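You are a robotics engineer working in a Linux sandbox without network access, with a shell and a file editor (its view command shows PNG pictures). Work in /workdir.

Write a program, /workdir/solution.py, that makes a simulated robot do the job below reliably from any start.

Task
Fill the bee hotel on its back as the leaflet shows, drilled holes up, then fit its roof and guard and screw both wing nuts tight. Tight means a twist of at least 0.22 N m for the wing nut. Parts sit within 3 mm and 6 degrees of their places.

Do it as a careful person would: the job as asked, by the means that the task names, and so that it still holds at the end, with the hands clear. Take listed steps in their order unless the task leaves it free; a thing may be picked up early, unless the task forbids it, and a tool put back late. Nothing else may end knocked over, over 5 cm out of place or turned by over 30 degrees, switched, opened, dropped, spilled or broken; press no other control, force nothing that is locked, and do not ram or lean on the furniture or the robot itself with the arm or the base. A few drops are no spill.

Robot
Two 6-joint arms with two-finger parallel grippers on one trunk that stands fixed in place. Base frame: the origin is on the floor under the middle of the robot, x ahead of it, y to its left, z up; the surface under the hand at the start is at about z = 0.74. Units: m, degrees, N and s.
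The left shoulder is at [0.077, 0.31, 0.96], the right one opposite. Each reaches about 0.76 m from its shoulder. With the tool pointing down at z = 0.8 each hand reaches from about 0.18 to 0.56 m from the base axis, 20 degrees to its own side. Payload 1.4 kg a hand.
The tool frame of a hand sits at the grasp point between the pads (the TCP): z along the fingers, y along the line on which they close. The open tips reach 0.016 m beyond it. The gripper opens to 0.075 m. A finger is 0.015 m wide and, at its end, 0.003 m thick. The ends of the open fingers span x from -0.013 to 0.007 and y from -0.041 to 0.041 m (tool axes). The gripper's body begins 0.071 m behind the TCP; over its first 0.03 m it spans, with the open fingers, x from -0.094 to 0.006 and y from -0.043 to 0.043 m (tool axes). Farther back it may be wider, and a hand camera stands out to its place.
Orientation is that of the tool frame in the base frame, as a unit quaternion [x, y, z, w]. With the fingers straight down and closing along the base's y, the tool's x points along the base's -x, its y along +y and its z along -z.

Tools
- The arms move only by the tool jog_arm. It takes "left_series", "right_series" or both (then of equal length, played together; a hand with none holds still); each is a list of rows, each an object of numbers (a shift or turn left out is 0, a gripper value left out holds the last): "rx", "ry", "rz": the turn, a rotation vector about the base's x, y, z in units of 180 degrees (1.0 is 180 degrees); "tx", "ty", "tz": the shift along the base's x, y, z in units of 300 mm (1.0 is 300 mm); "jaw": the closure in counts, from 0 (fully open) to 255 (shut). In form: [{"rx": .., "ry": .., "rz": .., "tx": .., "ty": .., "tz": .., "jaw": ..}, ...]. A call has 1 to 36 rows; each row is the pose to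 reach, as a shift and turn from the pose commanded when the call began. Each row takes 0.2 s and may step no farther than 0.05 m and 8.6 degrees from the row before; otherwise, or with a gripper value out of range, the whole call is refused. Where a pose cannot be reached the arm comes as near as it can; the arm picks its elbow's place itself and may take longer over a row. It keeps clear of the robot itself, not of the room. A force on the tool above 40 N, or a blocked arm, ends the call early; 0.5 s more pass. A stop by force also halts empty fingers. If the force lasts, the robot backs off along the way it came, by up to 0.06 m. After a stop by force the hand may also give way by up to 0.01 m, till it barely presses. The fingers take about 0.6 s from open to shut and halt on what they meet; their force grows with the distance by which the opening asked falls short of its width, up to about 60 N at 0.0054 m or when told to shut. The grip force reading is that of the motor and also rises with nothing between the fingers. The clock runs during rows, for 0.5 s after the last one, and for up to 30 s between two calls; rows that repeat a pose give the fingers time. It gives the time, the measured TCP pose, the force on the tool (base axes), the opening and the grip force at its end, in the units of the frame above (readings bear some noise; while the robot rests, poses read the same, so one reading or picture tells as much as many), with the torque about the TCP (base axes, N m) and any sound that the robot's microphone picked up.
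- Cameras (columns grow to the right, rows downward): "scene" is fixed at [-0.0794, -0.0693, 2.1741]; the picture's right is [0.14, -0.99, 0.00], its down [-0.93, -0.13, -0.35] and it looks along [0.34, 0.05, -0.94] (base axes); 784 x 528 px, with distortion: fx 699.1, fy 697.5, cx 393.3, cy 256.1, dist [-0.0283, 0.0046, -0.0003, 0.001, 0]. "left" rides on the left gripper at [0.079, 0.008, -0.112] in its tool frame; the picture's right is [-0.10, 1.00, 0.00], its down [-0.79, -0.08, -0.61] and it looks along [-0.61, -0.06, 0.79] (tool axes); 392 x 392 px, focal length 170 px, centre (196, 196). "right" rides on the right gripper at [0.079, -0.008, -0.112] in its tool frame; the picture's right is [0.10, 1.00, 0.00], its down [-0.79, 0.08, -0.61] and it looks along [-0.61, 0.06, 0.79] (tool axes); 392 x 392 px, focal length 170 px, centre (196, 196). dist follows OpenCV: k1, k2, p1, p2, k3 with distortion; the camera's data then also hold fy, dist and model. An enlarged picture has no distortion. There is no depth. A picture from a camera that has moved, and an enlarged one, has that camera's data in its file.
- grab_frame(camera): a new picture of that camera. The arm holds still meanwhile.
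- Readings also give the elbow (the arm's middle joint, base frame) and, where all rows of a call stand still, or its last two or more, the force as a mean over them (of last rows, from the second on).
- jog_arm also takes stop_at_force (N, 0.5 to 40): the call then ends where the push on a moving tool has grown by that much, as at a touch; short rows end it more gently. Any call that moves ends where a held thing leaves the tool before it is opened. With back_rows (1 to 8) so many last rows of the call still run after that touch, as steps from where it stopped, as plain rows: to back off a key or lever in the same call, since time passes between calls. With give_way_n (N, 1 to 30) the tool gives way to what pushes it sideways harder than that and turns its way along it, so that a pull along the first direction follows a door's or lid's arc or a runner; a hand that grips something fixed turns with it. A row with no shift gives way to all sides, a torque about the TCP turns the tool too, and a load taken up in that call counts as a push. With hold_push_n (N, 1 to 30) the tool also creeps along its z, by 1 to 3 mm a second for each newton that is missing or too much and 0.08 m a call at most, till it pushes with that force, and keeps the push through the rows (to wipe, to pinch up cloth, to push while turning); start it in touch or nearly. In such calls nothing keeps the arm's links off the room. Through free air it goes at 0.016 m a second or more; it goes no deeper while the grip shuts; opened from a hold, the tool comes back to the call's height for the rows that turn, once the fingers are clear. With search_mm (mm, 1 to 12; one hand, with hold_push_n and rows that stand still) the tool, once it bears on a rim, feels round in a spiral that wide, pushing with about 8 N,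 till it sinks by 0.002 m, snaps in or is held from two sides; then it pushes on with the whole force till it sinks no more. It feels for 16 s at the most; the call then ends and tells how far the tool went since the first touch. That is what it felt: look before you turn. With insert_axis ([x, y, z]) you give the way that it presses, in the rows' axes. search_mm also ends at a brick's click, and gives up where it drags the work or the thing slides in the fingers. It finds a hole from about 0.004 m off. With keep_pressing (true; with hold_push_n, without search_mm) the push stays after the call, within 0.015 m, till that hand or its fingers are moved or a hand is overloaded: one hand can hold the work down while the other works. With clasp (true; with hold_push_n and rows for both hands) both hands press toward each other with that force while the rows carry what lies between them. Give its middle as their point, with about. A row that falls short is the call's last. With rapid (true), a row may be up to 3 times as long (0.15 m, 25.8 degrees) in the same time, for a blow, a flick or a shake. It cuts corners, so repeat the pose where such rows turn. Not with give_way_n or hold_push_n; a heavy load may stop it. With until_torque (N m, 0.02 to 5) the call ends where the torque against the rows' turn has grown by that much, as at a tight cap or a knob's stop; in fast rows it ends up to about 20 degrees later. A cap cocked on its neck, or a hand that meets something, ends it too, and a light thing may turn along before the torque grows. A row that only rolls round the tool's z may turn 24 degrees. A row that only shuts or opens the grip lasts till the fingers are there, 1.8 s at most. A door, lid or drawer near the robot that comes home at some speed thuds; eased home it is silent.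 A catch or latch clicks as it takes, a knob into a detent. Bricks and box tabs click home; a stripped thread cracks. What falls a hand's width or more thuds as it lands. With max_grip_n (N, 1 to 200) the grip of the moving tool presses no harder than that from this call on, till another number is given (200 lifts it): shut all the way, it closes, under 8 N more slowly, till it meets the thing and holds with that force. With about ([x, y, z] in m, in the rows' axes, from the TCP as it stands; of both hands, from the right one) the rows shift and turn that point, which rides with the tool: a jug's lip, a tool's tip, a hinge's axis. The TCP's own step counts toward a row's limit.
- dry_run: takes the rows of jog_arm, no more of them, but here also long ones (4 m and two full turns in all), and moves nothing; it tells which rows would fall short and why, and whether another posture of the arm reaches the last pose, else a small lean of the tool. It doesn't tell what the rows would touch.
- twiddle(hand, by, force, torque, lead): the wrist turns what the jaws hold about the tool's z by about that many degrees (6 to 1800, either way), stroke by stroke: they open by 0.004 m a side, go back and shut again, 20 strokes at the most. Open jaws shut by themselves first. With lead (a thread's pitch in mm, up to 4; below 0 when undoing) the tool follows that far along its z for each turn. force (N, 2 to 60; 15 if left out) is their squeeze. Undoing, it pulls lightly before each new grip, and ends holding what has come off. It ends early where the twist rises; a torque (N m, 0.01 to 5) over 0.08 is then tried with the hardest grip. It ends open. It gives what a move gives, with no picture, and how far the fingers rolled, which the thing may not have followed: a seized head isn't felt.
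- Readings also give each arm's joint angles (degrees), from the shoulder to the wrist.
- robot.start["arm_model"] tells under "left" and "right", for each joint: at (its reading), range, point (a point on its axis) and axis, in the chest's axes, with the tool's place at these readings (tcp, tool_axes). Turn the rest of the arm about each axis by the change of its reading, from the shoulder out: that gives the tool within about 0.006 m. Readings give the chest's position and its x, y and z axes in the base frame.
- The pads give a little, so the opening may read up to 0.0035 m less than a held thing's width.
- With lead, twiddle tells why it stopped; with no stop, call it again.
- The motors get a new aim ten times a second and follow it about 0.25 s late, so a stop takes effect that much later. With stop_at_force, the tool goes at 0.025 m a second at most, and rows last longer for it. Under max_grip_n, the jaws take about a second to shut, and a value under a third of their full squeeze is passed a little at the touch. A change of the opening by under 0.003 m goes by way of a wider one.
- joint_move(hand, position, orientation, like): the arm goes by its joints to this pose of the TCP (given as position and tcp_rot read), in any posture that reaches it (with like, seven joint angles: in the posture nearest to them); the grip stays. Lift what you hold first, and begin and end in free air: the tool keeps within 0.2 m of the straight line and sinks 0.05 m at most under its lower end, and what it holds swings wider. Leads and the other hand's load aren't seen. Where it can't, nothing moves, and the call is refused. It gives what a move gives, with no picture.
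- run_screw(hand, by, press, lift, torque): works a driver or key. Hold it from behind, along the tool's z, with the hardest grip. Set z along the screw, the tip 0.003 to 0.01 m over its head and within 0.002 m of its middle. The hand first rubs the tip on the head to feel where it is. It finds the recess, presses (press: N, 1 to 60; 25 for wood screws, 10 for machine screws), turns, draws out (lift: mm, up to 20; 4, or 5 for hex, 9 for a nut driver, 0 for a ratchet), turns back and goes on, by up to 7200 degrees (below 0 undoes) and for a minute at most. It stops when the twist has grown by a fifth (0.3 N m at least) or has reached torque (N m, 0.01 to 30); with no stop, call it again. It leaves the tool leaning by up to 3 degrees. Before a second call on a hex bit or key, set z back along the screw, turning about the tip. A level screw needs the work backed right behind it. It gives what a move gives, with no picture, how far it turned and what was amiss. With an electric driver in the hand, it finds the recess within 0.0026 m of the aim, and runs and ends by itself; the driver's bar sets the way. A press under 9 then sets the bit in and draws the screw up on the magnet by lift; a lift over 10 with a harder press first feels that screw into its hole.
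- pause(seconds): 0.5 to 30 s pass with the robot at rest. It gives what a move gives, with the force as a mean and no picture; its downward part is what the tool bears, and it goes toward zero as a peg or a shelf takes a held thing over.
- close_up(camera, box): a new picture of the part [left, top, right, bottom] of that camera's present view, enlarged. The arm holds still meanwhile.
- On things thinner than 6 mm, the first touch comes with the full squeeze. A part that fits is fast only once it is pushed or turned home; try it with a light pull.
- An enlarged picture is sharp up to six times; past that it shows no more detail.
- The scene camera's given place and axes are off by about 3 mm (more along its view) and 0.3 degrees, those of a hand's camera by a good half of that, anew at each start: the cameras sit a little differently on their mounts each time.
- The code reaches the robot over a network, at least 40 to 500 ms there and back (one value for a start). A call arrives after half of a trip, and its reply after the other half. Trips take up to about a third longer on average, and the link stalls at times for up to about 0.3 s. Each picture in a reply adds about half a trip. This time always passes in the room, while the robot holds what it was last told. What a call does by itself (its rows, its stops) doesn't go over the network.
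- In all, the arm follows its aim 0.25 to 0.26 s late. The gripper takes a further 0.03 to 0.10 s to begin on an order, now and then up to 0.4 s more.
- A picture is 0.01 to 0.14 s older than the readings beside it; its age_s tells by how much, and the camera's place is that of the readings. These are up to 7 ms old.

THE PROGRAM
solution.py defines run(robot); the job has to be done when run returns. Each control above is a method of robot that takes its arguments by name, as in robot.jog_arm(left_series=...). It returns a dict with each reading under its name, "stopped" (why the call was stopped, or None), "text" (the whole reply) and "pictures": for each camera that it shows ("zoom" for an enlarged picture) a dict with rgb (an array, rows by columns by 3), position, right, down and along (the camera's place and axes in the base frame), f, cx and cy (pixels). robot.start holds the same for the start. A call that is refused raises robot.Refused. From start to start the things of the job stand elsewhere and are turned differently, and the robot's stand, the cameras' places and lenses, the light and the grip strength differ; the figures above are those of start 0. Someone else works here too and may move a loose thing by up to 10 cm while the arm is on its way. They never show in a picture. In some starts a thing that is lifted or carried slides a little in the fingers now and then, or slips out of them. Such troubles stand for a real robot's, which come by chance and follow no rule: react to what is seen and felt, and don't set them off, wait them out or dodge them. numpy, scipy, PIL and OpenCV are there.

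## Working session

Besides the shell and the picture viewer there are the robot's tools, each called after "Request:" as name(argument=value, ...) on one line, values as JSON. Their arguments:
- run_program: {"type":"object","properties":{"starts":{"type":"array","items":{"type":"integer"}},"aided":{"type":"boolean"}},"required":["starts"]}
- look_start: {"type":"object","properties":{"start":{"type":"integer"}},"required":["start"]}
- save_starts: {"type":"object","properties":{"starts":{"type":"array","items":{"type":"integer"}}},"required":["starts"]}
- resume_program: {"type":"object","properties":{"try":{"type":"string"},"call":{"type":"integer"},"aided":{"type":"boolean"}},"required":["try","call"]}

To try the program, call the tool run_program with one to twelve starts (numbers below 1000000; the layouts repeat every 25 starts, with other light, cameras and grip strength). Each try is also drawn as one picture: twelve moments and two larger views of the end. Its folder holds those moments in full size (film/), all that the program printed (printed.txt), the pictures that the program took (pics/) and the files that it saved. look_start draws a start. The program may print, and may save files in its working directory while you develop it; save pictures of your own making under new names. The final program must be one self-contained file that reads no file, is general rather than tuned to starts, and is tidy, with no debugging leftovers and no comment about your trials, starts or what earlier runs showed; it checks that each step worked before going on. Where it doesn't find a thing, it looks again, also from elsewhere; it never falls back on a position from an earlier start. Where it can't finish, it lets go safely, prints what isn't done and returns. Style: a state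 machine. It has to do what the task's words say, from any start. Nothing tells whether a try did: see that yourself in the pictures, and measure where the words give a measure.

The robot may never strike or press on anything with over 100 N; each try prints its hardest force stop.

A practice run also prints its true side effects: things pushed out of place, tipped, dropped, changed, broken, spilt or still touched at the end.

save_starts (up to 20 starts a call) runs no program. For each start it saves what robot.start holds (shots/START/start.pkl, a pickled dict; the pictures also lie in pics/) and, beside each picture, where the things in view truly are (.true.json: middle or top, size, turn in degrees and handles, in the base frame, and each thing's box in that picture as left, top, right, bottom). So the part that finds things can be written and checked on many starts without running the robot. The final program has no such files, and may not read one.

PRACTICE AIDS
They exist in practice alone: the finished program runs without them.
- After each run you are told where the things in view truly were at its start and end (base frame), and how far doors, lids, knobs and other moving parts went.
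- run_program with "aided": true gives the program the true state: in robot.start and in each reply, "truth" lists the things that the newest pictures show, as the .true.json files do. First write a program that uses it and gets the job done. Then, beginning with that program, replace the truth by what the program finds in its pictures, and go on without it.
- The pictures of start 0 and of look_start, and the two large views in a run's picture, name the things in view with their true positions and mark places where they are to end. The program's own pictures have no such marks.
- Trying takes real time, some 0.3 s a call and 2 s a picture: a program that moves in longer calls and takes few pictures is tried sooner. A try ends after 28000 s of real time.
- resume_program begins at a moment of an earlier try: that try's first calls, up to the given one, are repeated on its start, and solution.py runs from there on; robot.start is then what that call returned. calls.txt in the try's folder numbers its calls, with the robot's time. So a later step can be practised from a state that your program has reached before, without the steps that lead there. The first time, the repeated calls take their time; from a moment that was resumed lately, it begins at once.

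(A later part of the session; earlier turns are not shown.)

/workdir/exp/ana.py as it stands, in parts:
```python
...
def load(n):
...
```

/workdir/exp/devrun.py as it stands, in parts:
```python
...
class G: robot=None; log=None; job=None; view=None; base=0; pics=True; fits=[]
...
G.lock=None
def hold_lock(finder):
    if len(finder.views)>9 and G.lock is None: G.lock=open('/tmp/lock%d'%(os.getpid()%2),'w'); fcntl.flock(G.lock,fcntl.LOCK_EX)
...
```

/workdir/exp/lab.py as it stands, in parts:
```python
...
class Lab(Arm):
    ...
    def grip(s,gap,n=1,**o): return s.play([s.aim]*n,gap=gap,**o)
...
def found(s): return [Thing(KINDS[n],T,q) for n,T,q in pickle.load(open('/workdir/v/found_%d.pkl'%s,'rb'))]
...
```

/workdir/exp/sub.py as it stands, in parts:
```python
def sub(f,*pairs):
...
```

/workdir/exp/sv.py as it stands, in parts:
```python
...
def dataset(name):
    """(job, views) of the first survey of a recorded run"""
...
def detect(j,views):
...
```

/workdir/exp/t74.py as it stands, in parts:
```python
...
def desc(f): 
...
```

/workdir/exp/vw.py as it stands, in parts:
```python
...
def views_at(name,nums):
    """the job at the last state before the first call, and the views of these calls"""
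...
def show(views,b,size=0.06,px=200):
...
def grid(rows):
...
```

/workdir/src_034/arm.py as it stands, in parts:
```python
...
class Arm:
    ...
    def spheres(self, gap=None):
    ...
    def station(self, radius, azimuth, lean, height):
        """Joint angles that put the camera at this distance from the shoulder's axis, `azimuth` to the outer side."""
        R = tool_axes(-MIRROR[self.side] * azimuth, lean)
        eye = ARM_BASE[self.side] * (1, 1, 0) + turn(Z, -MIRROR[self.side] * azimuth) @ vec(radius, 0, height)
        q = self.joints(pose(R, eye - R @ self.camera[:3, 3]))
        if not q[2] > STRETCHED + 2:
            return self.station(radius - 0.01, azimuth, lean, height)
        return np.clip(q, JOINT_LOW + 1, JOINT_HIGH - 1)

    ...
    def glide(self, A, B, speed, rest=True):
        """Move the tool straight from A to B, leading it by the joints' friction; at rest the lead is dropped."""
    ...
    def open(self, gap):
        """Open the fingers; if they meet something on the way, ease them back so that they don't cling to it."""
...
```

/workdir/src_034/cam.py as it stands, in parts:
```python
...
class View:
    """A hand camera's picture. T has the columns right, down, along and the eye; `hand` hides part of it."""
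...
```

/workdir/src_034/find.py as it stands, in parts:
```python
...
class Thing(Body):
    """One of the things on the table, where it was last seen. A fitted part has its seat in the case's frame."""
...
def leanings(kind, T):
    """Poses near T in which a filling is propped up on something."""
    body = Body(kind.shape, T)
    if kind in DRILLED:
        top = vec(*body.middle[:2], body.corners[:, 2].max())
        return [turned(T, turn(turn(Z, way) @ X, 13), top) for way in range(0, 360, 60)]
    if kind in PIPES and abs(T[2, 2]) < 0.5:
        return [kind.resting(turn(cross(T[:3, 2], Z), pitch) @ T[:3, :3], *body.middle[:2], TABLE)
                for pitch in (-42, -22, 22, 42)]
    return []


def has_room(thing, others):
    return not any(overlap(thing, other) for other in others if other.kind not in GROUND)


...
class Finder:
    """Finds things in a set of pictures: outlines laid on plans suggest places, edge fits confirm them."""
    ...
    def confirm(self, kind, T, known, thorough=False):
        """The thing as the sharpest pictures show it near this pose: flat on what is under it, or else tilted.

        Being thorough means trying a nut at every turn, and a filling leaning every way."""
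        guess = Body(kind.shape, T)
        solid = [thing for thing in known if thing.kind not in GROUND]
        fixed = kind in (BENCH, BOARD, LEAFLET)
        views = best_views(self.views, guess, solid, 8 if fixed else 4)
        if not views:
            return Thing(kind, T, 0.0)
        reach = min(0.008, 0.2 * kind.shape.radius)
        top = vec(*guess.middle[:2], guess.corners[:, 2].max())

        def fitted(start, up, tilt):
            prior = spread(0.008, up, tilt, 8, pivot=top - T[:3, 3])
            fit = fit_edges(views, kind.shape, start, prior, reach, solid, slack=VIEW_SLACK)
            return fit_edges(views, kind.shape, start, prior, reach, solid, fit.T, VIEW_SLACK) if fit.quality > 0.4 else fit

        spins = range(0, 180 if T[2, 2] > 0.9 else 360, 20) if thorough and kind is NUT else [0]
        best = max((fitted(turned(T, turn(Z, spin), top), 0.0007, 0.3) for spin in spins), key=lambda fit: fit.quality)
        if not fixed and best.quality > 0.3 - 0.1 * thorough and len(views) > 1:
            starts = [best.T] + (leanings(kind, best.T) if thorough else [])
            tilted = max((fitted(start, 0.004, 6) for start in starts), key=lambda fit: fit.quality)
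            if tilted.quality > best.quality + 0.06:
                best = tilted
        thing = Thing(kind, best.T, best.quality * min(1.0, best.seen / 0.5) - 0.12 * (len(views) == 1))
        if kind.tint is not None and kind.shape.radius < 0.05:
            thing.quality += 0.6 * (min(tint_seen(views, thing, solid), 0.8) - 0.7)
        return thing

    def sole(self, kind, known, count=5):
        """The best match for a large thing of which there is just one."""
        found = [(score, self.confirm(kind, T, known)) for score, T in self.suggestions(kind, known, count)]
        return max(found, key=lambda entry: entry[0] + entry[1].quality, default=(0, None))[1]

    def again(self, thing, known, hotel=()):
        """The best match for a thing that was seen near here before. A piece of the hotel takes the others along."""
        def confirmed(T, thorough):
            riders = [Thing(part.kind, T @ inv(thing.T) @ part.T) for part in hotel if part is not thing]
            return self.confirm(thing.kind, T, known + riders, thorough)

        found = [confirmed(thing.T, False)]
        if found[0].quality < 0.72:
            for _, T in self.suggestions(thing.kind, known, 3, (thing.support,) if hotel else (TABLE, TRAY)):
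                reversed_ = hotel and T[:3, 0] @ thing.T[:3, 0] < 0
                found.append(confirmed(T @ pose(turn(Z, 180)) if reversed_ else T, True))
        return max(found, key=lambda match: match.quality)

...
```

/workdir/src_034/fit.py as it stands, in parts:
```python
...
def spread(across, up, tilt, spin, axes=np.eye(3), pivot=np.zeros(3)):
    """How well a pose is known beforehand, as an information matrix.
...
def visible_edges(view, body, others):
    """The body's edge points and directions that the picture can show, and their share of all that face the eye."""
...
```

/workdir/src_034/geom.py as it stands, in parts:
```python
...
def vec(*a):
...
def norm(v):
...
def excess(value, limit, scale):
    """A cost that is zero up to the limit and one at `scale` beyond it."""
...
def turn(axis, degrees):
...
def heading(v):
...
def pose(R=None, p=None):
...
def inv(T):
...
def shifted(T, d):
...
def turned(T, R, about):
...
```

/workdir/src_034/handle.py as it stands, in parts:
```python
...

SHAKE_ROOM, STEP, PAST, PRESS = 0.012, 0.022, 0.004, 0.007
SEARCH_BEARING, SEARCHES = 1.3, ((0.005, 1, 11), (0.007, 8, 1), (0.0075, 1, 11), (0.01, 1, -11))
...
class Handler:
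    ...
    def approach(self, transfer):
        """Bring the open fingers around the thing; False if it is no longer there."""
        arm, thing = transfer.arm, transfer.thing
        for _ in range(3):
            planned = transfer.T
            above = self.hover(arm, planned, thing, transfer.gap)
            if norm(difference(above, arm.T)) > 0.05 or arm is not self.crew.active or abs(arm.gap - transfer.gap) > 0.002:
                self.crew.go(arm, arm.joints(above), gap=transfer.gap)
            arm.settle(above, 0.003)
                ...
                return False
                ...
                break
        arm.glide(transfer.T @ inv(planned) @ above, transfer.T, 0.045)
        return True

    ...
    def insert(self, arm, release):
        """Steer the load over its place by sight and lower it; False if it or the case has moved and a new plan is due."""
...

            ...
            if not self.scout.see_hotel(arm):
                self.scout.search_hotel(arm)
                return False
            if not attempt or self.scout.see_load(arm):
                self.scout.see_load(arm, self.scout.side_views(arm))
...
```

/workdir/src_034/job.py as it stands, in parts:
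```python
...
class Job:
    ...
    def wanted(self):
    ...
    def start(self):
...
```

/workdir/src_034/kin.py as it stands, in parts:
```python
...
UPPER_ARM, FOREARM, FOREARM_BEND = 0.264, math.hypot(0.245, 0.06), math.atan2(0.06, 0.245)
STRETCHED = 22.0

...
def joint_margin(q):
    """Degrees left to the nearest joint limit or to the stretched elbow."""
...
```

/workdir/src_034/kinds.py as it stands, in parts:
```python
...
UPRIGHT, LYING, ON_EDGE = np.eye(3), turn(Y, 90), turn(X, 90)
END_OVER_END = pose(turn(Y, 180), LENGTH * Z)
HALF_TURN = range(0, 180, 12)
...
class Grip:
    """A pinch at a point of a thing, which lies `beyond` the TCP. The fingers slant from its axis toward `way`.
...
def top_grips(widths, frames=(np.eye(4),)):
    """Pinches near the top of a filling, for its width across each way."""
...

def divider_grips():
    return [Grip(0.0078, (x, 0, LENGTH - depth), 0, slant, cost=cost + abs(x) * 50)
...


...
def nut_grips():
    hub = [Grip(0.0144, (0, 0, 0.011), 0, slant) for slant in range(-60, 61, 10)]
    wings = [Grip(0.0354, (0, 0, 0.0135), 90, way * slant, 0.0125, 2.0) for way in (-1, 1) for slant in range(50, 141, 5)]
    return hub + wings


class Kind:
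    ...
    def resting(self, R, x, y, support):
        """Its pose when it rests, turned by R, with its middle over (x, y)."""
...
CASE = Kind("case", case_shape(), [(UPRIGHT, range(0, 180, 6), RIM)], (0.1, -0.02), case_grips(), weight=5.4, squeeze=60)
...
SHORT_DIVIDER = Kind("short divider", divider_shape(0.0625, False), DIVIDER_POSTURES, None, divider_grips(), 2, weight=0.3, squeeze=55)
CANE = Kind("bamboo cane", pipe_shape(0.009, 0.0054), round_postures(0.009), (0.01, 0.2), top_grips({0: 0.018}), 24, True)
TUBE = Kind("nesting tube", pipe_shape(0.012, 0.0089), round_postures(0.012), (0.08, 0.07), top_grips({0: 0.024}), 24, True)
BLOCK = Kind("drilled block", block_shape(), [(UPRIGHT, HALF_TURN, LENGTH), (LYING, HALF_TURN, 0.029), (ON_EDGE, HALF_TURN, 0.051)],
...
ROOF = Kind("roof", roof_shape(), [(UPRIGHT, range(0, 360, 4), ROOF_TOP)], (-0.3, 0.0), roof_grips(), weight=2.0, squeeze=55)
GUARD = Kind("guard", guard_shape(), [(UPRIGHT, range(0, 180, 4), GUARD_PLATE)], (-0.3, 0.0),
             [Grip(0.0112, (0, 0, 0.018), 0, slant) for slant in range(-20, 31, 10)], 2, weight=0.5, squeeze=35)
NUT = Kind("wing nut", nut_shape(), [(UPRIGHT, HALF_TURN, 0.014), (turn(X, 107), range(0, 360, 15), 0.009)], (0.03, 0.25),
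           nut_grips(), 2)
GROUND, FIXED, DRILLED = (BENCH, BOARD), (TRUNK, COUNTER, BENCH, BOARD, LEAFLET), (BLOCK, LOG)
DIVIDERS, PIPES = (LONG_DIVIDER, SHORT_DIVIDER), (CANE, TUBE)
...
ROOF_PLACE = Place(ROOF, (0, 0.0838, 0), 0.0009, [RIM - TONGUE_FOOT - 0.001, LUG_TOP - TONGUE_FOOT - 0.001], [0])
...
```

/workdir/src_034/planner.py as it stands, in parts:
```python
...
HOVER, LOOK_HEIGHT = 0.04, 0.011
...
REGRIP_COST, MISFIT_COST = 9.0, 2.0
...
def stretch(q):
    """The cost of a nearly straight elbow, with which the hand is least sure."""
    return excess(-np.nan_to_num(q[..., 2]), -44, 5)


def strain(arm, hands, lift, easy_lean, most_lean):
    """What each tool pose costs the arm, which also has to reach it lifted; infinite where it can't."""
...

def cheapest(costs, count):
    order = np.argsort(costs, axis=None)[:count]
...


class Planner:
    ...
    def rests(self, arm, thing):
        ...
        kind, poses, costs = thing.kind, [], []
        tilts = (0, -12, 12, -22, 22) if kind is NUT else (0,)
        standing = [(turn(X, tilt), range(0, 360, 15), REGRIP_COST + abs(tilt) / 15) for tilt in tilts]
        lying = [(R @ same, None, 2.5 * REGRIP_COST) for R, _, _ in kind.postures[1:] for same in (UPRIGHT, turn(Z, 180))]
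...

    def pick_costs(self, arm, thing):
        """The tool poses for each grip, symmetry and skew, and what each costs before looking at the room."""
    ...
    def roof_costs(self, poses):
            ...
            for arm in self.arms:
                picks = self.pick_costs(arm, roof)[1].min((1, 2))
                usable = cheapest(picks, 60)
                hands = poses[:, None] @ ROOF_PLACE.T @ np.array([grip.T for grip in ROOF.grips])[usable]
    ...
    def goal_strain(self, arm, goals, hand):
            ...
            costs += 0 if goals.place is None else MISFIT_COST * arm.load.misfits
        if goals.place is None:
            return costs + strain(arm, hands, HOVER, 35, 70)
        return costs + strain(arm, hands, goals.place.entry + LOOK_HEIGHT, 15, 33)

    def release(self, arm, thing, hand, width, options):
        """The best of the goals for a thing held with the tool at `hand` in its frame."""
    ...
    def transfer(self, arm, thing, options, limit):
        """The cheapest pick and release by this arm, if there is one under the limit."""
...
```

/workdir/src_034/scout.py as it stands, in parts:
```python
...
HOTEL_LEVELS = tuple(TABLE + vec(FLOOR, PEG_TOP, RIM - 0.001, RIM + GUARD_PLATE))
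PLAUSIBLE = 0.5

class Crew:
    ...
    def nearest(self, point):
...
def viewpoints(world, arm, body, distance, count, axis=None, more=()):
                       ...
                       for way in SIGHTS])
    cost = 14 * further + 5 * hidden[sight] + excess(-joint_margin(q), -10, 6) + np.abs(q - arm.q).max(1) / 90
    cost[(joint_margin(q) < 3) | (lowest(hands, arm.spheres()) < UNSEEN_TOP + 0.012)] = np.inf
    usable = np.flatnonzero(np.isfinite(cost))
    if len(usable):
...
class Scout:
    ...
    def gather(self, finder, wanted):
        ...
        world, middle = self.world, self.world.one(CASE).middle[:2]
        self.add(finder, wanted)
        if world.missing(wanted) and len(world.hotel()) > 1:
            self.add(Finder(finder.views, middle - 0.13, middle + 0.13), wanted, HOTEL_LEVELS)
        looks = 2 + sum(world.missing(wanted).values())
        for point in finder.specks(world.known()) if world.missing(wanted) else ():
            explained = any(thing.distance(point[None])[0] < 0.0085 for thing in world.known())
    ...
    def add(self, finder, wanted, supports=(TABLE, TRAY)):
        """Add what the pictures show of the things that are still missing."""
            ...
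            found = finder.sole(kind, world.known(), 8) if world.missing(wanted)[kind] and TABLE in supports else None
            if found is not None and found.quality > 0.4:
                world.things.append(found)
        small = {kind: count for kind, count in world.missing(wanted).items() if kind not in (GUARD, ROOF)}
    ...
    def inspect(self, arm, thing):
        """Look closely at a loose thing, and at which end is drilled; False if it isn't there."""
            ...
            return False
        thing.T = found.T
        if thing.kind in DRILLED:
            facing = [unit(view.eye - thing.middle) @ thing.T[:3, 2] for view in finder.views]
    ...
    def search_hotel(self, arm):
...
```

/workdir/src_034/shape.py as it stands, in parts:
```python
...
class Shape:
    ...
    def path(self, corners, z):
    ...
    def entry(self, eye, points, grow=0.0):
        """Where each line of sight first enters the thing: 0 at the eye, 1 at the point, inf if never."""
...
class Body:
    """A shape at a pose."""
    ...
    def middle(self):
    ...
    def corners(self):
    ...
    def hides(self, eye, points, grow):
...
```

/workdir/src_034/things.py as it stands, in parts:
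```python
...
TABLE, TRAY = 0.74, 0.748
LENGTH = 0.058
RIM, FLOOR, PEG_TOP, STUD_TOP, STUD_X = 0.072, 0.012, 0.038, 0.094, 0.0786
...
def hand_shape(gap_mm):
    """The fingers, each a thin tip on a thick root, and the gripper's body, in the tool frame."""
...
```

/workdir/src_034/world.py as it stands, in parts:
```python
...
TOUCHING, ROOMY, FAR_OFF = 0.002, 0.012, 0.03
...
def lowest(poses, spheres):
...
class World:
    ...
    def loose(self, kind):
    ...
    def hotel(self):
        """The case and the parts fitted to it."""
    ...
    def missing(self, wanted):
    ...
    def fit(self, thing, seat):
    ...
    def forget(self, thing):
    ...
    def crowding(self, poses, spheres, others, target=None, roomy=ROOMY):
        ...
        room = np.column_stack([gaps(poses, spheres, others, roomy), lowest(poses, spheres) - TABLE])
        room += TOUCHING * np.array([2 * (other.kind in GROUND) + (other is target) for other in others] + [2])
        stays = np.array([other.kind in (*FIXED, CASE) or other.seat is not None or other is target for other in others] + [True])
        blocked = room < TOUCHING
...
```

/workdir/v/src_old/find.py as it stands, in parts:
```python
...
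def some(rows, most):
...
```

```bash
cd /workdir/exp; cat ../src/cam.py | sed -n 1,88p; cat > t82.py <<'E'
from vw import *
j,vs=views_at('034_start129',[854]); arm=j.crew.arms[1]; data=dict(arm.lens)
case=Body(CASE.shape,pose(p=vec(0.4,0,TABLE)))
k=0
for a in (-1,1):
  for away in (0.025,0.04,0.055):
    for back in (0,180):
        row=[]
        for slant in range(-30,51,10):
            g=ROOF.grips[k]; k+=1
            T=case.T@shifted(ROOF_PLACE.T,(ROOF_PLACE.entry+LOOK_HEIGHT)*Z)
            hand=T@g.T; v=View(data,hand@arm.camera,Body(hand_shape(9),hand),arm.wood)
            row.append(visible_edges(v,case,[Body(ROOF.shape,T)])[2])
        print(a,away,back,np.round(np.array(row)*100))
E
python t82.py; cd ..; for d in runs/03[124]_start*; do [ -f $d/log.txt ] && awk -v d=$d '/plan .* roof/{p=$0} /^CARRY.*#15/{c=1} c&&/hotel/{print d, p, $0; exit}' $d/log.txt | cut -c1-260 | sed 's/  */ /g'; done
```

```text
from kinds import *


class View:
    """A hand camera's picture. T has the columns right, down, along and the eye; `hand` hides part of it."""

    def __init__(self, data, T, hand, wood=None):
        self.rgb = np.ascontiguousarray(data["rgb"], np.uint8)
        self.T = T
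        self.f = float(data["f"])
        self.centre = vec(data["cx"], data["cy"]) - 0.5
        self.size = vec(self.rgb.shape[1], self.rgb.shape[0])
        self.hand = hand
        self.wood = self.table_colour() if wood is None else wood

    @property
    def eye(self):
        return self.T[:3, 3]

    @property
    @functools.lru_cache(8)
    def tone(self):
        """The picture on a scale where the table top is a neutral grey, whatever the light and the camera."""
        scale = np.sqrt(np.arange(256)[:, None, None] * 0.5 / self.wood + 0.02).astype(np.float32)
        return cv2.GaussianBlur(cv2.LUT(self.rgb, scale), (0, 0), 0.7)

    def table_colour(self):
        x, y = np.meshgrid(np.arange(0.3, 0.65, 0.005), np.arange(-0.4, 0.4, 0.005))
        points = np.stack([x.ravel(), y.ravel(), np.full(x.size, TABLE)], 1)
        u, v = self.project(points[self.shows(points)]).astype(int).T
        return np.median(self.rgb[v, u], axis=0) + 1.0

    def clear(self):
        """1 where the hand leaves the picture free."""
        u, v = np.meshgrid(*((np.arange(64) + 0.5) * n / 64 - 0.5 for n in self.size))
        far = self.eye + 0.3 * self.rays(np.stack([u.ravel(), v.ravel()], 1))
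        return (~self.hand.hides(self.eye, far, 0.003)).reshape(64, 64).astype(np.float32)

    def free(self, others):
        """1 where neither the hand nor the other bodies are in the picture."""
        free = cv2.resize(self.clear, self.rgb.shape[1::-1])
        for body in others:
            corners = body.corners + 0.003 * np.sign(body.corners - body.middle)
            corners = corners[self.depth(corners) > 0.03]
            if len(corners):
                cv2.fillConvexPoly(free, cv2.convexHull(self.project(corners).astype(np.int32)), 0.0)
        return free

    def depth(self, points):
        return (points - self.eye) @ self.T[:3, 2]

    def project(self, points):
        local = (points - self.eye) @ self.T[:3, :3]
        return self.f * local[..., :2] / np.maximum(local[..., 2:], 1e-4) + self.centre

    def rays(self, uv):
        flat = (np.asarray(uv, float) - self.centre) / self.f
        return flat @ self.T[:3, :2].T + self.T[:3, 2]

    def on_level(self, uv, z):
        d = self.rays(uv)
        return self.eye + d * ((z - self.eye[2]) / d[..., 2])[..., None]

    def across(self, points, tangents):
        """Pixels of edge points, the edges' normals there, and pixels along these per metre of a point's shift."""
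        uv = self.project(points)
        along = self.project(points + 1e-4 * tangents) - uv
        normals = np.stack([-along[:, 1], along[:, 0]], 1) / (np.linalg.norm(along, axis=1)[:, None] + 1e-12)
        local = np.column_stack([self.f * normals, -(normals * (uv - self.centre)).sum(1)])
        return uv, normals, local @ self.T[:3, :3].T / self.depth(points)[:, None]

    def shows(self, points, others=()):
        """Which points lie in the picture, hidden neither by the hand nor by the other bodies."""
        uv = self.project(points)
        shown = (self.depth(points) > 0.02) & (uv > 3).all(1) & (uv < self.size - 4).all(1)
        if shown.any():
            shown &= ~self.hand.hides(self.eye, points, 0.0015)
            sight = unit(points.mean(0) - self.eye)
            for body in others:
                aside = norm(cross(body.middle - self.eye, sight))
                if aside < body.shape.radius + np.ptp(points, axis=0).max():
                    shown &= ~body.hides(self.eye, points, 0.0003)
        return shown


def camera_pose(data):
    return pose(orthonormal(np.array([data["right"], data["down"], data["along"]], float).T), data["position"])
-1 0.025 0 [52. 58. 66. 68. 57. 41. 16.  1.  1.]
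-1 0.025 180 [83. 92. 93. 79. 65. 51. 46. 45. 43.]
-1 0.04 0 [58. 67. 71. 72. 62. 42. 19.  0.  1.]
-1 0.04 180 [90. 97. 94. 93. 81. 67. 54. 49. 48.]
-1 0.055 0 [67. 74. 74. 73. 65. 44. 21.  0.  0.]
-1 0.055 180 [89. 96. 97. 96. 89. 81. 68. 56. 54.]
1 0.025 0 [62. 68. 73. 68. 61. 38. 17.  0.  1.]
1 0.025 180 [81. 84. 91. 86. 75. 66. 61. 49. 38.]
1 0.04 0 [70. 74. 78. 70. 63. 47. 19.  0.  0.]
1 0.04 180 [83. 87. 93. 92. 85. 81. 69. 62. 51.]
1 0.055 0 [81. 79. 78. 73. 63. 52. 23.  2.  0.]
1 0.055 180 [84. 90. 94. 94. 95. 88. 80. 71. 60.]
runs/031_start12 plan r roof (0.659 -0.366 0.788) yaw 2 tilt 4 r0.60 lean 27 skew 7 gap 31 -> place lean 30 cost 8.5 0.0s hotel 666 q0.91 [ 1.1 -1. 0.5 0. -0.1 -0.1] both q0.74 [ 2.2 1.5 -4.8 -0.5 0. -0.1] SLID foot [-7.6 -0.5 96.7]
runs/031_start14 plan r roof (0.594 -0.389 0.789) yaw 9 tilt 1 r0.54 lean 10 skew 0 gap 31 -> place lean 10 cost 2.4 0.0s hotel 654 q0.90 [ 1.8 4.2 -0.9 0.8 -0.3 0.3] both q0.86 [ 0.2 -0.5 -0.6 0.1 0.6 0.1] foot [-0.2 0.5 96. ]
runs/031_start16 plan r roof (0.572 -0.490 0.789) yaw -95 tilt 1 r0.55 lean 16 skew 14 gap 31 -> place lean 10 cost 8.3 0.0s hotel 750 q0.93 [ 0.3 1.6 -0.3 -0.2 0.3 0.4] both q0.94 [-4.7 0.8 -2.2 0.3 -3.5 -0.1] SLID foot [-0.5 3. 97.8]
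runs/031_start17 plan r roof (0.680 -0.394 0.787) yaw 175 tilt 1 r0.63 lean 30 skew 0 gap 31 -> place lean 30 cost 7.4 0.0s hotel 721 q0.86 [ 0.4 2.4 -1.4 0.5 0. 0.4] both q0.74 [-0.1 1.6 -0.1 0.2 -0.4 -0.1] foot [-1.2 -1.5 98.9]
runs/031_start18 plan r roof (0.524 -0.491 0.787) yaw 101 tilt 1 r0.50 lean 1 skew 0 gap 31 -> place lean 0 cost 2.1 0.0s hotel 646 q0.81 [-0.3 1.4 -0.2 0.6 -0.3 0.6] both q0.79 [ 2.2 1. -2.2 0.4 -1. -0.4] SLID foot [ 0.1 -0.2 98.6]
runs/031_start19 plan r roof (0.553 -0.290 0.787) yaw 90 tilt 1 r0.49 lean 9 skew 0 gap 31 -> place lean 9 cost 1.9 0.0s hotel 666 q0.75 [ 0.4 5.7 -0.4 0.9 -0.3 0.5] both q0.82 [ 0.7 1.1 -1. 0.4 0.1 -0.2] foot [-3.7 2.3 95.2]
runs/031_start21 plan r roof (0.608 -0.399 0.787) yaw -104 tilt 1 r0.56 lean 11 skew 7 gap 31 -> place lean 10 cost 6.1 0.0s hotel 692 q0.84 [-3.2 5.9 0.5 0.5 0.2 0.5] both q0.85 [ 4.7 1.7 -3.2 -0.1 2.9 -0.1] SLID foot [ -8.3 3.9 100.5]
runs/031_start22 plan r roof (0.545 -0.401 0.787) yaw 20 tilt 1 r0.50 lean 9 skew 0 gap 31 -> place lean 10 cost 2.1 0.0s hotel 637 q0.90 [ 0.6 4.7 0.7 1.2 -0.1 0.5] both q0.83 [-0.7 0.6 -0.4 0.8 -0.7 -0.1] SLID foot [ 0.1 3. 95.4]
runs/031_start23 plan r roof (0.552 -0.095 0.783) yaw -88 tilt 1 r0.53 lean 20 skew 0 gap 31 -> place lean 20 cost 4.1 0.0s hotel 709 q0.88 [-0.2 -2. -1.5 -0.2 -0.1 -0.1] both q0.84 [-1.2 1. 0.2 0.2 -0.4 -0. ] foot [ -4.3 3.1 100. ]
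runs/032_start101 plan r roof (0.594 -0.326 0.786) yaw 154 tilt 5 r0.53 lean 8 skew 7 gap 31 -> place lean 10 cost 4.2 0.0s hotel 712 q0.77 [-0.8 1.1 0.5 0.1 0.2 0.3] both q0.83 [ 0.4 0.3 0.6 0.2 -0.8 -0.2] foot [ 1.8 1.3 99.6]
runs/032_start102 plan r roof (0.535 -0.432 0.783) yaw 165 tilt 8 r0.49 lean 13 skew 0 gap 31 -> place lean 20 cost 3.3 0.0s hotel 755 q0.93 [-1.2 0.5 -0.5 0.3 0.1 0.4] both q0.80 [-0.3 0.9 0. 0.3 -0.6 -0.5] foot [-5.9 0.4 98.9]
runs/032_start103 plan r roof (0.613 -0.411 0.785) yaw 173 tilt 1 r0.56 lean 24 skew 14 gap 31 -> place lean 20 cost 9.3 0.0s hotel 650 q0.45 [ 1.4 2.6 -2.2 0.3 0.1 0.5]
runs/032_start105 plan r roof (0.653 -0.333 0.784) yaw -39 tilt 6 r0.59 lean 24 skew 0 gap 31 -> place lean 30 cost 7.3 0.0s hotel 796 q0.92 [ 0.2 4.2 1.2 0.8 -0. 0.2] both q0.86 [ 1.2 1.1 -2.6 -0.1 0.1 0. ] SLID foot [ 0.7 -4. 91.9]
runs/032_start107 plan r roof (0.576 -0.446 0.785) yaw 180 tilt 1 r0.54 lean 10 skew 0 gap 31 -> place lean 10 cost 2.5 0.0s hotel 633 q0.91 [ 0.2 -0.8 0.2 0.5 -0.1 0.3] both q0.80 [ 2.1 0.7 -2.2 0. -0.6 -0.3] SLID foot [ -2.1 -0.5 101.2]
runs/032_start38 plan r roof (0.678 -0.314 0.785) yaw -153 tilt 11 r0.62 lean 31 skew 0 gap 31 -> spot (0.37 -0.53) yaw 165 tilt 0 lean 40 cost 22.3 0.3s hotel 735 q0.90 [-0. 0.3 0.3 0. -0. -0. ] load q0.85 [-0.6 1. -0.1 0.3 -1.4 -0.3] 
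runs/032_start42 plan r roof (0.681 -0.394 0.786) yaw 174 tilt 1 r0.63 lean 30 skew 0 gap 31 -> place lean 30 cost 7.4 0.0s hotel 661 q0.82 [-0.4 1.7 -0.6 0.5 0. 0.2] both q0.68 [ 2. 1. -4.2 0.5 0.8 -0.2] SLID foot [ 2.6 -1.7 98.7]
runs/032_start45 plan r roof (0.628 -0.278 0.783) yaw -140 tilt 9 r0.57 lean 22 skew 0 gap 31 -> place lean 30 cost 6.2 0.0s hotel 667 q0.86 [ 0.8 2.9 -1.3 0.6 -0.5 0.4] both q0.79 [ 0.6 1.4 0.3 -0.2 -0.6 -0.3] foot [ 1.2 -1.5 95.7]
runs/034_start125 plan r roof (0.565 -0.288 0.790) yaw -85 tilt 0 r0.51 lean 10 skew 0 gap 31 -> place lean 10 cost 4.7 0.0s hotel 758 q0.90 [-0.7 0.9 -2.1 0.3 0.2 0.2] both q0.83 [ 0.5 0.5 -0.8 0.2 0.7 0.2] SLID foot [ 1.4 2.7 89.5]
runs/034_start128 plan r roof (0.615 -0.409 0.785) yaw 173 tilt 1 r0.57 lean 30 skew 7 gap 31 -> place lean 30 cost 9.3 0.0s hotel 644 q0.20 [ 0.4 -2.5 -0.5 0.3 -0.4 -0.2]
runs/034_start129 plan r roof (0.574 -0.367 0.788) yaw -110 tilt 1 r0.52 lean 19 skew 0 gap 31 -> place lean 20 cost 3.8 0.0s hotel 704 q0.88 [ 0.4 -0. 0.1 0.4 -0.3 -0.1] both q0.80 [-0.1 0. 0.4 0.2 -0.7 -0.2] foot [-1.1 -0.4 96.6]
runs/034_start133 plan r roof (0.662 -0.306 0.787) yaw 107 tilt 1 r0.60 lean 23 skew 14 gap 31 -> place lean 20 cost 9.0 0.0s hotel 728 q0.88 [-0. 3.8 -0.1 0.6 0.1 0.3] both q0.81 [-3.5 0.5 3.3 -0.1 -4.1 -0.3] SLID foot [ 2.9 -2.3 93.9]
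runs/034_start155 plan r roof (0.651 -0.332 0.785) yaw -39 tilt 6 r0.59 lean 24 skew 0 gap 31 -> place lean 30 cost 7.3 0.0s hotel 792 q0.91 [ 0.5 5.5 0.6 1. -0.4 0.4] both q0.78 [-0.3 1.6 -0.7 0.1 0.1 -0.1] foot [-2.8 -0.9 96.2]
runs/034_start156 plan r roof (0.537 -0.510 0.787) yaw -100 tilt 5 r0.52 lean 11 skew 14 gap 31 -> place lean 0 cost 6.5 0.0s hotel 779 q0.86 [ 0.8 0.7 0.9 -0. -0.1 0.3] both q0.86 [ 0.7 1.5 -5.5 -0.3 0.6 -0.7] SLID foot [ -1.6 1.9 102.7]
runs/034_start159 plan r roof (0.609 -0.383 0.787) yaw -133 tilt 1 r0.56 lean 13 skew 14 gap 31 -> place lean 0 cost 8.2 0.0s hotel 644 q0.83 [ 3.2 0.8 -0.4 0.1 -0.9 -0.1] both q0.71 [-2.1 1.4 -0.3 -0.1 -0.9 0.3] foot [ 4.7 0.6 100.1]
runs/034_start160 plan r roof (0.607 -0.352 0.785) yaw -119 tilt 1 r0.55 lean 21 skew 21 gap 31 -> place lean 0 cost 10.3 0.0s hotel 717 q0.91 [1.5 5.5 0.4 0.9 0.4 0.6] both q0.71 [-10.1 1.2 2.6 -0. -5.7 -0.3] SLID foot [ 0.2 4.8 91.3]
runs/034_start63 hotel 763 q0.85 [-0.3 0.2 0. 0.1 0. 0. ] load q0.92 [-0. 1. -0.2 0.1 -0.1 -0.1] 
runs/034_start95 plan r roof (0.627 -0.278 0.783) yaw -140 tilt 9 r0.57 lean 22 skew 0 gap 31 -> place lean 29 cost 6.1 0.0s hotel 682 q0.89 [ 1.3 2.5 -2.5 0.8 -0.2 0.2] both q0.74 [ 1. 0.5 0.7 0.2 -1.5 -0.3] foot [ 2.3 2.8 101.4]
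```

```bash
cd /workdir; cat src/geom.py | sed -n 1,140p; grep -n "def hides" -A14 src/shape.py
```

```text
import math
import numpy as np
import cv2

X, Y, Z = np.eye(3)


def vec(*a):
    return np.array(a, float)


def unit(v):
    v = np.asarray(v, float)
    return v / max(np.linalg.norm(v), 1e-12)


def norm(v):
    return float(np.linalg.norm(v))


def cross(a, b):
    return np.array([a[1] * b[2] - a[2] * b[1], a[2] * b[0] - a[0] * b[2], a[0] * b[1] - a[1] * b[0]])


def wrap(angle, period=360.0):
    return (angle + period / 2) % period - period / 2


def excess(value, limit, scale):
    """A cost that is zero up to the limit and one at `scale` beyond it."""
    return (np.maximum(value - limit, 0) / scale) ** 2


def some(rows, most):
    return rows[np.linspace(0, len(rows) - 1, min(most, len(rows))).astype(int)]


def rot(v):
    """Rotation matrix of a rotation vector in radians."""
    return cv2.Rodrigues(np.array(v, float))[0]


def turn(axis, degrees):
    return rot(unit(axis) * math.radians(degrees))


def rotvec(R):
    s = vec(R[2, 1] - R[1, 2], R[0, 2] - R[2, 0], R[1, 0] - R[0, 1]) / 2
    n, c = norm(s), (np.trace(R) - 1) / 2
    if c < -0.99:
        return cv2.Rodrigues(np.ascontiguousarray(R))[0].ravel()
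    return s * (math.atan2(n, c) / n) if n > 1e-12 else s


def angle_between(a, b):
    return math.degrees(math.atan2(norm(cross(a, b)), float(np.dot(a, b))))


def heading(v):
    return math.degrees(math.atan2(v[1], v[0]))


def pose(R=None, p=None):
    T = np.eye(4)
    if R is not None:
        T[:3, :3] = R
    if p is not None:
        T[:3, 3] = p
    return T


def inv(T):
    return pose(T[:3, :3].T, -T[:3, :3].T @ T[:3, 3])


def apply(T, points):
    return np.asarray(points, float) @ T[:3, :3].T + T[:3, 3]


def carried(poses, points):
    """The points as each of many poses places them."""
    return np.asarray(points, float) @ np.swapaxes(poses[..., :3, :3], -1, -2) + poses[..., None, :3, 3]


def placed(T, spheres):
    return np.column_stack([apply(T, spheres[:, :3]), spheres[:, 3]])


def shifted(T, d):
    step = np.zeros((*np.shape(d)[:-1], 4, 4))
    step[..., :3, 3] = d
    return T + step


def turned(T, R, about):
    return pose(R @ T[:3, :3], about + R @ (T[:3, 3] - about))


def levelled(T, z):
    return pose(turn(Z, heading(T[:, 0])), (*T[:2, 3], z))


def nudged(T, d):
    """T shifted by d[:3] and turned about its own origin by d[3:], both in the outer frame."""
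    return pose(rot(d[3:]) @ T[:3, :3], T[:3, 3] + d[:3])


def difference(A, B):
    """The nudge that takes B to A."""
    return np.concatenate([A[:3, 3] - B[:3, 3], rotvec(A[:3, :3] @ B[:3, :3].T)])


def between(A, B, s):
    return nudged(A, difference(B, A) * s)


def orthonormal(M):
    U, _, Vt = np.linalg.svd(M)
    return U @ Vt


def quat_matrix(q):
    x, y, z, w = unit(q)
    return np.array([[1 - 2 * (y * y + z * z), 2 * (x * y - z * w), 2 * (x * z + y * w)],
                     [2 * (x * y + z * w), 1 - 2 * (x * x + z * z), 2 * (y * z - x * w)],
                     [2 * (x * z - y * w), 2 * (y * z + x * w), 1 - 2 * (x * x + y * y)]])


def matrix_quat(R):
    v = rotvec(R)
    a = norm(v)
    return np.append(unit(v) * math.sin(a / 2), math.cos(a / 2))


DOWN = np.diag([-1.0, 1.0, -1.0])


def tool_axes(azimuth, lean, roll=0.0):
    """Fingers lean by `lean` from straight down toward `azimuth`; `roll` turns the hand about them."""
    return turn(Z, azimuth) @ turn(Y, -lean) @ turn(Z, roll) @ DOWN
130:    def hides(self, eye, points, grow):
131-        return self.shape.entry(self.local(eye), self.local(points), grow) < 1
```

```bash
cd /workdir; cp -r src src_034 2>/dev/null; ls -d src_0*; cat > /tmp/e1.py <<'E'
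import sys; sys.path.insert(0,'/workdir/exp')
from sub import sub
sub('src/kin.py','STRETCHED = 22.0','STRETCHED, WELL_BENT = 19.0, 44.0')
sub('src/arm.py','if not q[2] > STRETCHED + 2:','if not q[2] > WELL_BENT:')
sub('src/planner.py','excess(-np.nan_to_num(q[..., 2]), -44, 5)','excess(-np.nan_to_num(q[..., 2]), -WELL_BENT, 5)')
sub('src/scout.py','''    cost = 14 * further + 5 * hidden[sight] + excess(-joint_margin(q), -10, 6) + np.abs(q - arm.q).max(1) / 90
''','''    cost = 14 * further + 5 * hidden[sight] + excess(-joint_margin(q), -10, 6) + np.abs(q - arm.q).max(1) / 90
    cost += stretch(q)
''','PLAUSIBLE = 0.5','PLAUSIBLE, SURE = 0.5, 0.62',
'''        self.add(finder, wanted)
        if world.missing(wanted) and len(world.hotel()) > 1:''','''        self.add(finder, wanted)
        for thing in world.loose(GUARD) + world.loose(ROOF):
            if thing.quality < SURE and not self.inspect(self.crew.nearest(thing.middle), thing):
                world.forget(thing)
        if world.missing(wanted) and len(world.hotel()) > 1:''',
'found is not None and found.quality > 0.4:\n                world.things.append(found)','found is not None and found.quality > 0.35:\n                world.things.append(found)',
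'        thing.T = found.T\n        if thing.kind in DRILLED','        thing.T, thing.quality = found.T, 1.0\n        if thing.kind in DRILLED')
sub('src/find.py','''        return max(found, key=lambda entry: entry[0] + entry[1].quality''','''        for _, thing in found:
            thing.quality -= 0.2 * (kind not in FIXED and not has_room(thing, known))
        return max(found, key=lambda entry: entry[0] + entry[1].quality''')
# roof that hides the case
sub('src/planner.py','''def cheapest(costs, count):''','''def blindness(arm, hand):
    """What it costs that the roof, held with the tool at `hand` in its frame, hides the case from the camera."""
    roof = Body(ROOF.shape, shifted(ROOF_PLACE.T, (ROOF_PLACE.entry + LOOK_HEIGHT) * Z))
    hidden = roof.hides((roof.T @ hand @ arm.camera)[:3, 3], CASE_RIM, 0)
    return excess(hidden.mean(), 0.35, 0.06)


def cheapest(costs, count):''',
'''EAVES = ''','''CASE_RIM = some(CASE.shape.points[CASE.shape.points[:, 2] == RIM], 80)
EAVES = ''',
'''                picks = self.pick_costs(arm, roof)[1].min((1, 2))
''','''                picks = self.pick_costs(arm, roof)[1].min((1, 2)) + [blindness(arm, grip.T) for grip in ROOF.grips]
''',
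'''        if goals.place is None:
            return costs + strain(arm, hands, HOVER, 35, 70)
''','''        if goals.place is None:
            return costs + strain(arm, hands, HOVER, 35, 70)
        if goals.place is ROOF_PLACE:
            costs += blindness(arm, hand)
''',
'''        tilts = (0, -12, 12, -22, 22) if kind is NUT else (0,)
        standing = [(turn(X, tilt), range(0, 360, 15), REGRIP_COST + abs(tilt) / 15) for tilt in tilts]''',
'''        tilts = (0, -12, 12, -22, 22, -29, 29) if kind is NUT else (0,)
        standing = [(turn(X, tilt), range(0, 360, 15), REGRIP_COST + (tilt / 15) ** 2) for tilt in tilts]''')
sub('src/handle.py','''                self.scout.search_hotel(arm)
                return False
''','''                load.misfits += 2
                self.scout.search_hotel(arm)
                return False
''',
'''        arm.glide(transfer.T @ inv(planned) @ above, transfer.T, 0.045)
''','''        grazing = lowest(transfer.T, arm.spheres()) < thing.corners[:, 2].min() + GRAZE
        arm.glide(transfer.T @ inv(planned) @ above, shifted(transfer.T, -GRAZE * grazing * Z), 0.045)
''','SHAKE_ROOM, STEP, PAST, PRESS = 0.012, 0.022, 0.004, 0.007','SHAKE_ROOM, GRAZE, STEP, PAST, PRESS = 0.012, 0.0025, 0.022, 0.004, 0.007')
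sub('src/world.py','''        room += TOUCHING * np.array([2 * (other.kind in GROUND) + (other is target) for other in others] + [2])
''','''        sunk = 0.0 if target is None else max(TABLE - target.corners[:, 2].min(), 0.0)
        room += (2 * TOUCHING + sunk) * np.array([other.kind in GROUND for other in others] + [True])
        room += TOUCHING * np.array([other is target for other in others] + [False])
''')
sub('src/kinds.py','''def divider_grips():''','''def pipe_grips(width):
    """Pinches near the top, and with the very tips for a pipe at the end of the arm's reach."""
    far = [Grip(width, (0, 0, LENGTH - 0.003), 0, slant, 0.014, 5.0) for slant in range(56, 79, 2)]
    return top_grips({0: width}) + far


def divider_grips():''','top_grips({0: 0.018})','pipe_grips(0.018)','top_grips({0: 0.024})','pipe_grips(0.024)',
'''    hub = [Grip(0.0144, (0, 0, 0.011), 0, slant) for slant in range(-60, 61, 10)]
    wings = [Grip(0.0354, (0, 0, 0.0135), 90, way * slant, 0.0125, 2.0) for way in (-1, 1) for slant in range(50, 141, 5)]
    return hub + wings
''','''    """Pinches across the hub, and from wing to wing; where one wing is down, the fingertips run along the table."""
    grips = [Grip(0.0144, (0, 0, 0.011), 0, slant) for slant in range(-60, 61, 10)]
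    grips += [Grip(0.0354, (0, 0, 0.0135), 90, way * slant, 0.0125, 2.0) for way in (-1, 1) for slant in range(50, 141, 5)]
    return grips + [Grip(0.0346, (0, -0.0145, -0.005), way, slant, 0.0138 + abs(slant) / 16000, 2.0, pose(R.T))
                    for R in ON_A_WING for way in (90, 270) for slant in range(-20, 61, 5)]
''',
'''END_OVER_END = ''','''ON_A_WING, ON_BOTH_WINGS = [ON_EDGE @ turn(Z, roll) for roll in (-18.5, 18.5)], turn(X, 122)
END_OVER_END = ''')
sub('src/find.py','''    if kind in PIPES and abs''','''    if kind is NUT:
        return [kind.resting(turn(Z, yaw) @ turn(Y, 45), *body.middle[:2], body.corners[:, 2].min()) for yaw in range(0, 360, 20)]
    if kind in PIPES and abs''',
'"""Poses near T in which a filling is propped up on something."""','"""Poses near T in which a small thing is propped up on something."""',
'''def has_room(''','''def nut_poses(T, thorough):
    """The ways in which a nut may rest that looks as if it were at T; if thorough, at every turn."""
    body = Body(NUT.shape, T)
    support = TRAY if body.corners[:, 2].min() > (TABLE + TRAY) / 2 else TABLE
    if T[2, 2] > 0.9:
        turns = [turn(Z, heading(T[:, 0]) + yaw) for yaw in (range(0, 180, 20) if thorough else [0])]
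    else:
        turns = [turn(Z, heading(T[:, 2]) + 90 + yaw) @ R for R in (*ON_A_WING, ON_BOTH_WINGS)
                 for yaw in (range(0, 360, 20) if thorough else [0])]
    return [NUT.resting(R, *body.middle[:2], support) for R in turns]


def has_room(''',
'''            prior = spread(0.008, up, tilt, 8, pivot=top - T[:3, 3])''','''            prior = spread(0.008, up, tilt, 8, pivot=top - start[:3, 3])''',
'''        spins = range(0, 180 if T[2, 2] > 0.9 else 360, 20) if thorough and kind is NUT else [0]
        best = max((fitted(turned(T, turn(Z, spin), top), 0.0007, 0.3) for spin in spins), key=lambda fit: fit.quality)
''','''        starts = nut_poses(T, thorough) if kind is NUT else [T]
        best = max((fitted(start, 0.002 if kind is NUT else 0.0007, 0.3) for start in starts), key=lambda fit: fit.quality)
''',
'''        found = [confirmed(thing.T, False)]
        if found[0].quality < 0.72:''','''        found = [confirmed(thing.T, False)]
        if found[0].quality < 0.72 or thing.kind is NUT and thing.tilted:''')
E
python /tmp/e1.py; cd exp; cat > t83.py <<'E'
from t74 import *
rows=[]
def go(name,vs,j,mid,T0):
    known=[t for t in j.world.known() if norm(t.middle-vec(*mid))>0.02]
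    f=Finder(vs,vec(*mid[:2])-0.046,vec(*mid[:2])+0.046); t=time.time()
    r=F.Finder.again(f,Thing(NUT,T0),known); print(name,len(vs),'%.1fs'%(time.time()-t),desc(r))
    rows.append(show(vs[:4],r,px=160))
for name,numss,mid in (('034_start129',[[854,856],[860,862,864]],(0.543,-0.104,0.751)),('034_start160',[[897,899],[899,902]],(0.284,-0.346,0.747)),('034_start160',[[1190,1192],[1195,1197,1199]],(0.407,-0.479,0.747))):
  for nums in numss:
    j,vs=views_at(name,nums); G.log=None
    go(name,vs,j,mid,NUT.resting(turn(X,107),*mid[:2],TABLE))
grid(rows)
E
python t83.py 2>&1 | grep -v again
```

```text
src_028
src_031
src_032
src_034
034_start129 2 3.8s q0.98 mid [ 543.5 -101.5  750.8] axis heading 86 tilt 46  roll(x elev) -46  y elev 2 low -1.8
034_start129 3 5.9s q0.95 mid [ 544.8 -102.1  750.5] axis heading 84 tilt 47  roll(x elev) -46  y elev 3 low -2.2
034_start160 2 3.5s q0.96 mid [ 284.9 -345.7  744.2] axis heading -169 tilt 122  roll(x elev) 0  y elev 58 low -2.6
034_start160 2 3.9s q1.01 mid [ 284.6 -343.8  743.8] axis heading -169 tilt 122  roll(x elev) 0  y elev 58 low -3.0
034_start160 2 4.0s q0.97 mid [ 407.2 -479.5  745.4] axis heading 169 tilt 90  roll(x elev) 19  y elev 71 low -1.8
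034_start160 3 6.4s q0.95 mid [ 408.6 -479.7  745.1] axis heading 169 tilt 90  roll(x elev) 19  y elev 71 low -2.0
```

View /workdir/v/a.png

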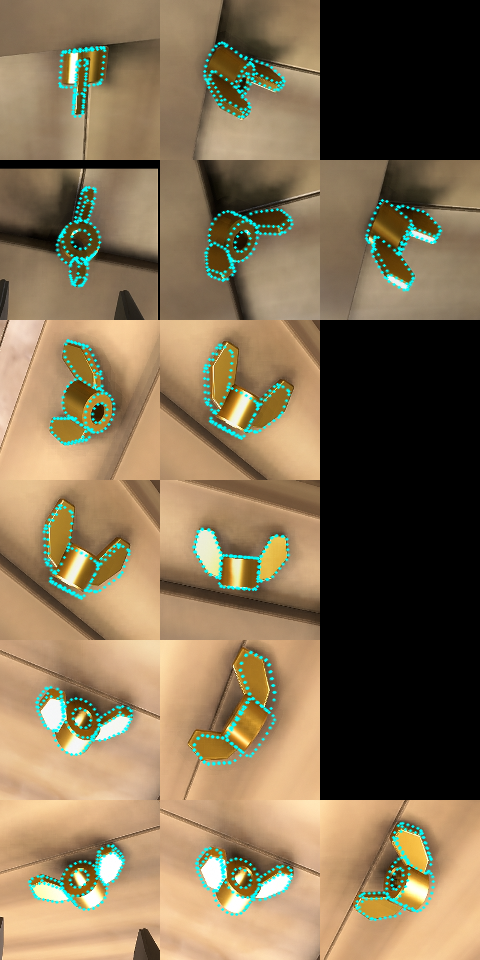

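```bash
cd /workdir; ls src_034; rm -rf src_034/src; cd exp; cat > t84.py <<'E'
from t74 import *
for name in sys.argv[1:]:
    j,views=dataset(name); G.log=open('/dev/null','w'); t=time.time(); detect(j,views)
    print(name,'%.0fs'%(time.time()-t),{k.name:n for k,n in j.world.missing(j.wanted()).items()},' '.join('%s q%.2f'%(x.kind.name,x.quality) for x in j.world.loose(ROOF)+j.world.loose(GUARD)))
    for n in j.world.loose(NUT): print('     ',desc(n),flush=True)
    G.lock and G.lock.close(); G.lock=None
E
sed -i 's/^def hold_lock(finder):/def hold_lock(finder):\n    if not G.pics: return/' devrun.py
(python t84.py 027_start0 027_start10 027_start26 027_start30 027_start33 027_start36 027_start52 027_start56 > /tmp/a1 2>&1 &  python t84.py 027_start59 027_start7 027_start78 031_start13 031_start15 031_start20 032_start107 034_start129 034_start65 > /tmp/a2 2>&1; wait); cat /tmp/a1 /tmp/a2
```

```text
__pycache__
arm.py
calib.py
cam.py
find.py
fit.py
geom.py
handle.py
head.txt
job.py
kin.py
kinds.py
plan.py
planner.py
scout.py
shape.py
src
things.py
world.py
027_start0 42s {'wing nut': 1} roof q0.79 guard q0.77
      q0.79 mid [ 440.9 -505.1  756.2] axis heading -151 tilt 0  roll(x elev) -0  y elev -0 low 6.1
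027_start10 41s {} roof q0.87 guard q0.87
      q0.68 mid [ 284.9 -343.3  748.3] axis heading -175 tilt 90  roll(x elev) 18  y elev 72 low 1.2
      q0.65 mid [ 355.6 -471.6  747.1] axis heading -15 tilt 47  roll(x elev) -46  y elev -8 low -5.6
027_start26 32s {} roof q0.91 guard q0.90
      q0.88 mid [ 567.  -169.3  755.6] axis heading -155 tilt 0  roll(x elev) 0  y elev -0 low 5.4
      q0.81 mid [ 222.7 -385.7  750.1] axis heading 145 tilt 0  roll(x elev) 0  y elev -0 low -0.1
027_start30 34s {} roof q0.42 guard q0.89
      q0.82 mid [ 408.4 -385.7  755.6] axis heading -54 tilt 0  roll(x elev) 0  y elev 0 low 5.5
      q0.74 mid [ 529.  -509.7  747.2] axis heading 160 tilt 0  roll(x elev) 0  y elev -0 low -3.0
027_start33 42s {} roof q0.82 guard q0.85
      q0.80 mid [ 552.  -346.5  755.3] axis heading -16 tilt 0  roll(x elev) 0  y elev -0 low 5.2
      q0.80 mid [ 460.8 -431.9  744.8] axis heading 119 tilt 1  roll(x elev) -1  y elev 1 low -5.5
027_start36 44s {} roof q0.74 guard q0.91
      q0.79 mid [ 465.3 -475.4  756.7] axis heading 15 tilt 0  roll(x elev) 0  y elev 0 low 6.6
      q0.74 mid [ 392.9 -499.6  755.9] axis heading -154 tilt 0  roll(x elev) 0  y elev -0 low 5.7
027_start52 46s {} roof q0.86 guard q0.89
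      q0.94 mid [ 289.8 -221.9  747.7] axis heading 38 tilt 1  roll(x elev) -0  y elev 1 low -2.5
      q0.73 mid [ 354.7 -322.9  754.2] axis heading -13 tilt 3  roll(x elev) 3  y elev 1 low 3.7
027_start56 32s {} roof q0.89 guard q0.84
      q0.87 mid [ 334.6 -486.7  756.6] axis heading 177 tilt 0  roll(x elev) 0  y elev -0 low 6.4
      q0.79 mid [ 290.9 -426.1  749.6] axis heading 18 tilt 0  roll(x elev) -0  y elev 0 low -0.6
027_start59 43s {} roof q0.91 guard q0.88
      q0.90 mid [ 542.3 -229.6  756.5] axis heading 31 tilt 0  roll(x elev) -0  y elev 0 low 6.4
      q0.84 mid [ 281.4 -223.9  749. ] axis heading 44 tilt 0  roll(x elev) 0  y elev 0 low -1.2
027_start7 39s {} roof q0.89 guard q0.90
      q0.80 mid [ 236.1 -395.2  746.3] axis heading -179 tilt 122  roll(x elev) 0  y elev 58 low -0.5
      q0.78 mid [ 443.2 -495.1  755.5] axis heading 74 tilt 0  roll(x elev) -0  y elev -0 low 5.3
027_start78 43s {} roof q0.88 guard q0.86
      q0.78 mid [ 395.1 -374.2  751.7] axis heading 141 tilt 4  roll(x elev) -4  y elev 1 low 1.1
      q0.69 mid [ 404.4 -536.5  750.1] axis heading 29 tilt 0  roll(x elev) 0  y elev 0 low -0.1
031_start13 37s {} roof q0.71 guard q0.93
      q0.92 mid [ 578.3 -169.5  756.8] axis heading 22 tilt 0  roll(x elev) -0  y elev 0 low 6.6
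      q0.86 mid [ 497.1 -446.8  755.7] axis heading -115 tilt 0  roll(x elev) 0  y elev -0 low 5.5
031_start15 42s {'nesting tube': 1} roof q0.74 guard q0.91
      q0.91 mid [ 503.4 -328.7  753.9] axis heading -6 tilt 0  roll(x elev) 0  y elev -0 low 3.8
      q0.75 mid [ 448.5 -576.   745.2] axis heading -80 tilt 122  roll(x elev) 0  y elev 58 low -1.6
031_start20 33s {} roof q0.84 guard q0.77
      q0.83 mid [ 376.7 -329.   754.3] axis heading 155 tilt 0  roll(x elev) -0  y elev -0 low 4.2
      q0.82 mid [ 377.6 -428.6  747.6] axis heading 91 tilt 0  roll(x elev) -0  y elev 0 low -2.6
032_start107 35s {} roof q0.90 guard q0.94
      q0.92 mid [ 237.3 -394.5  745.6] axis heading -179 tilt 122  roll(x elev) 0  y elev 58 low -1.2
      q0.89 mid [ 443.5 -495.7  755. ] axis heading -45 tilt 0  roll(x elev) 0  y elev 0 low 4.9
034_start129 40s {} roof q0.88 guard q0.85
      q0.86 mid [ 444.8 -423.7  745.5] axis heading -90 tilt 90  roll(x elev) -19  y elev 71 low -1.6
      q0.80 mid [ 544.2 -102.3  750.8] axis heading 83 tilt 47  roll(x elev) -47  y elev 2 low -2.0
034_start65 48s {'roof': 1} guard q0.58
      q0.87 mid [ 502.2 -329.1  755.1] axis heading 62 tilt 0  roll(x elev) -0  y elev -0 low 4.9
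      q0.65 mid [ 446.9 -576.1  744.8] axis heading -79 tilt 122  roll(x elev) 0  y elev 58 low -2.0
```

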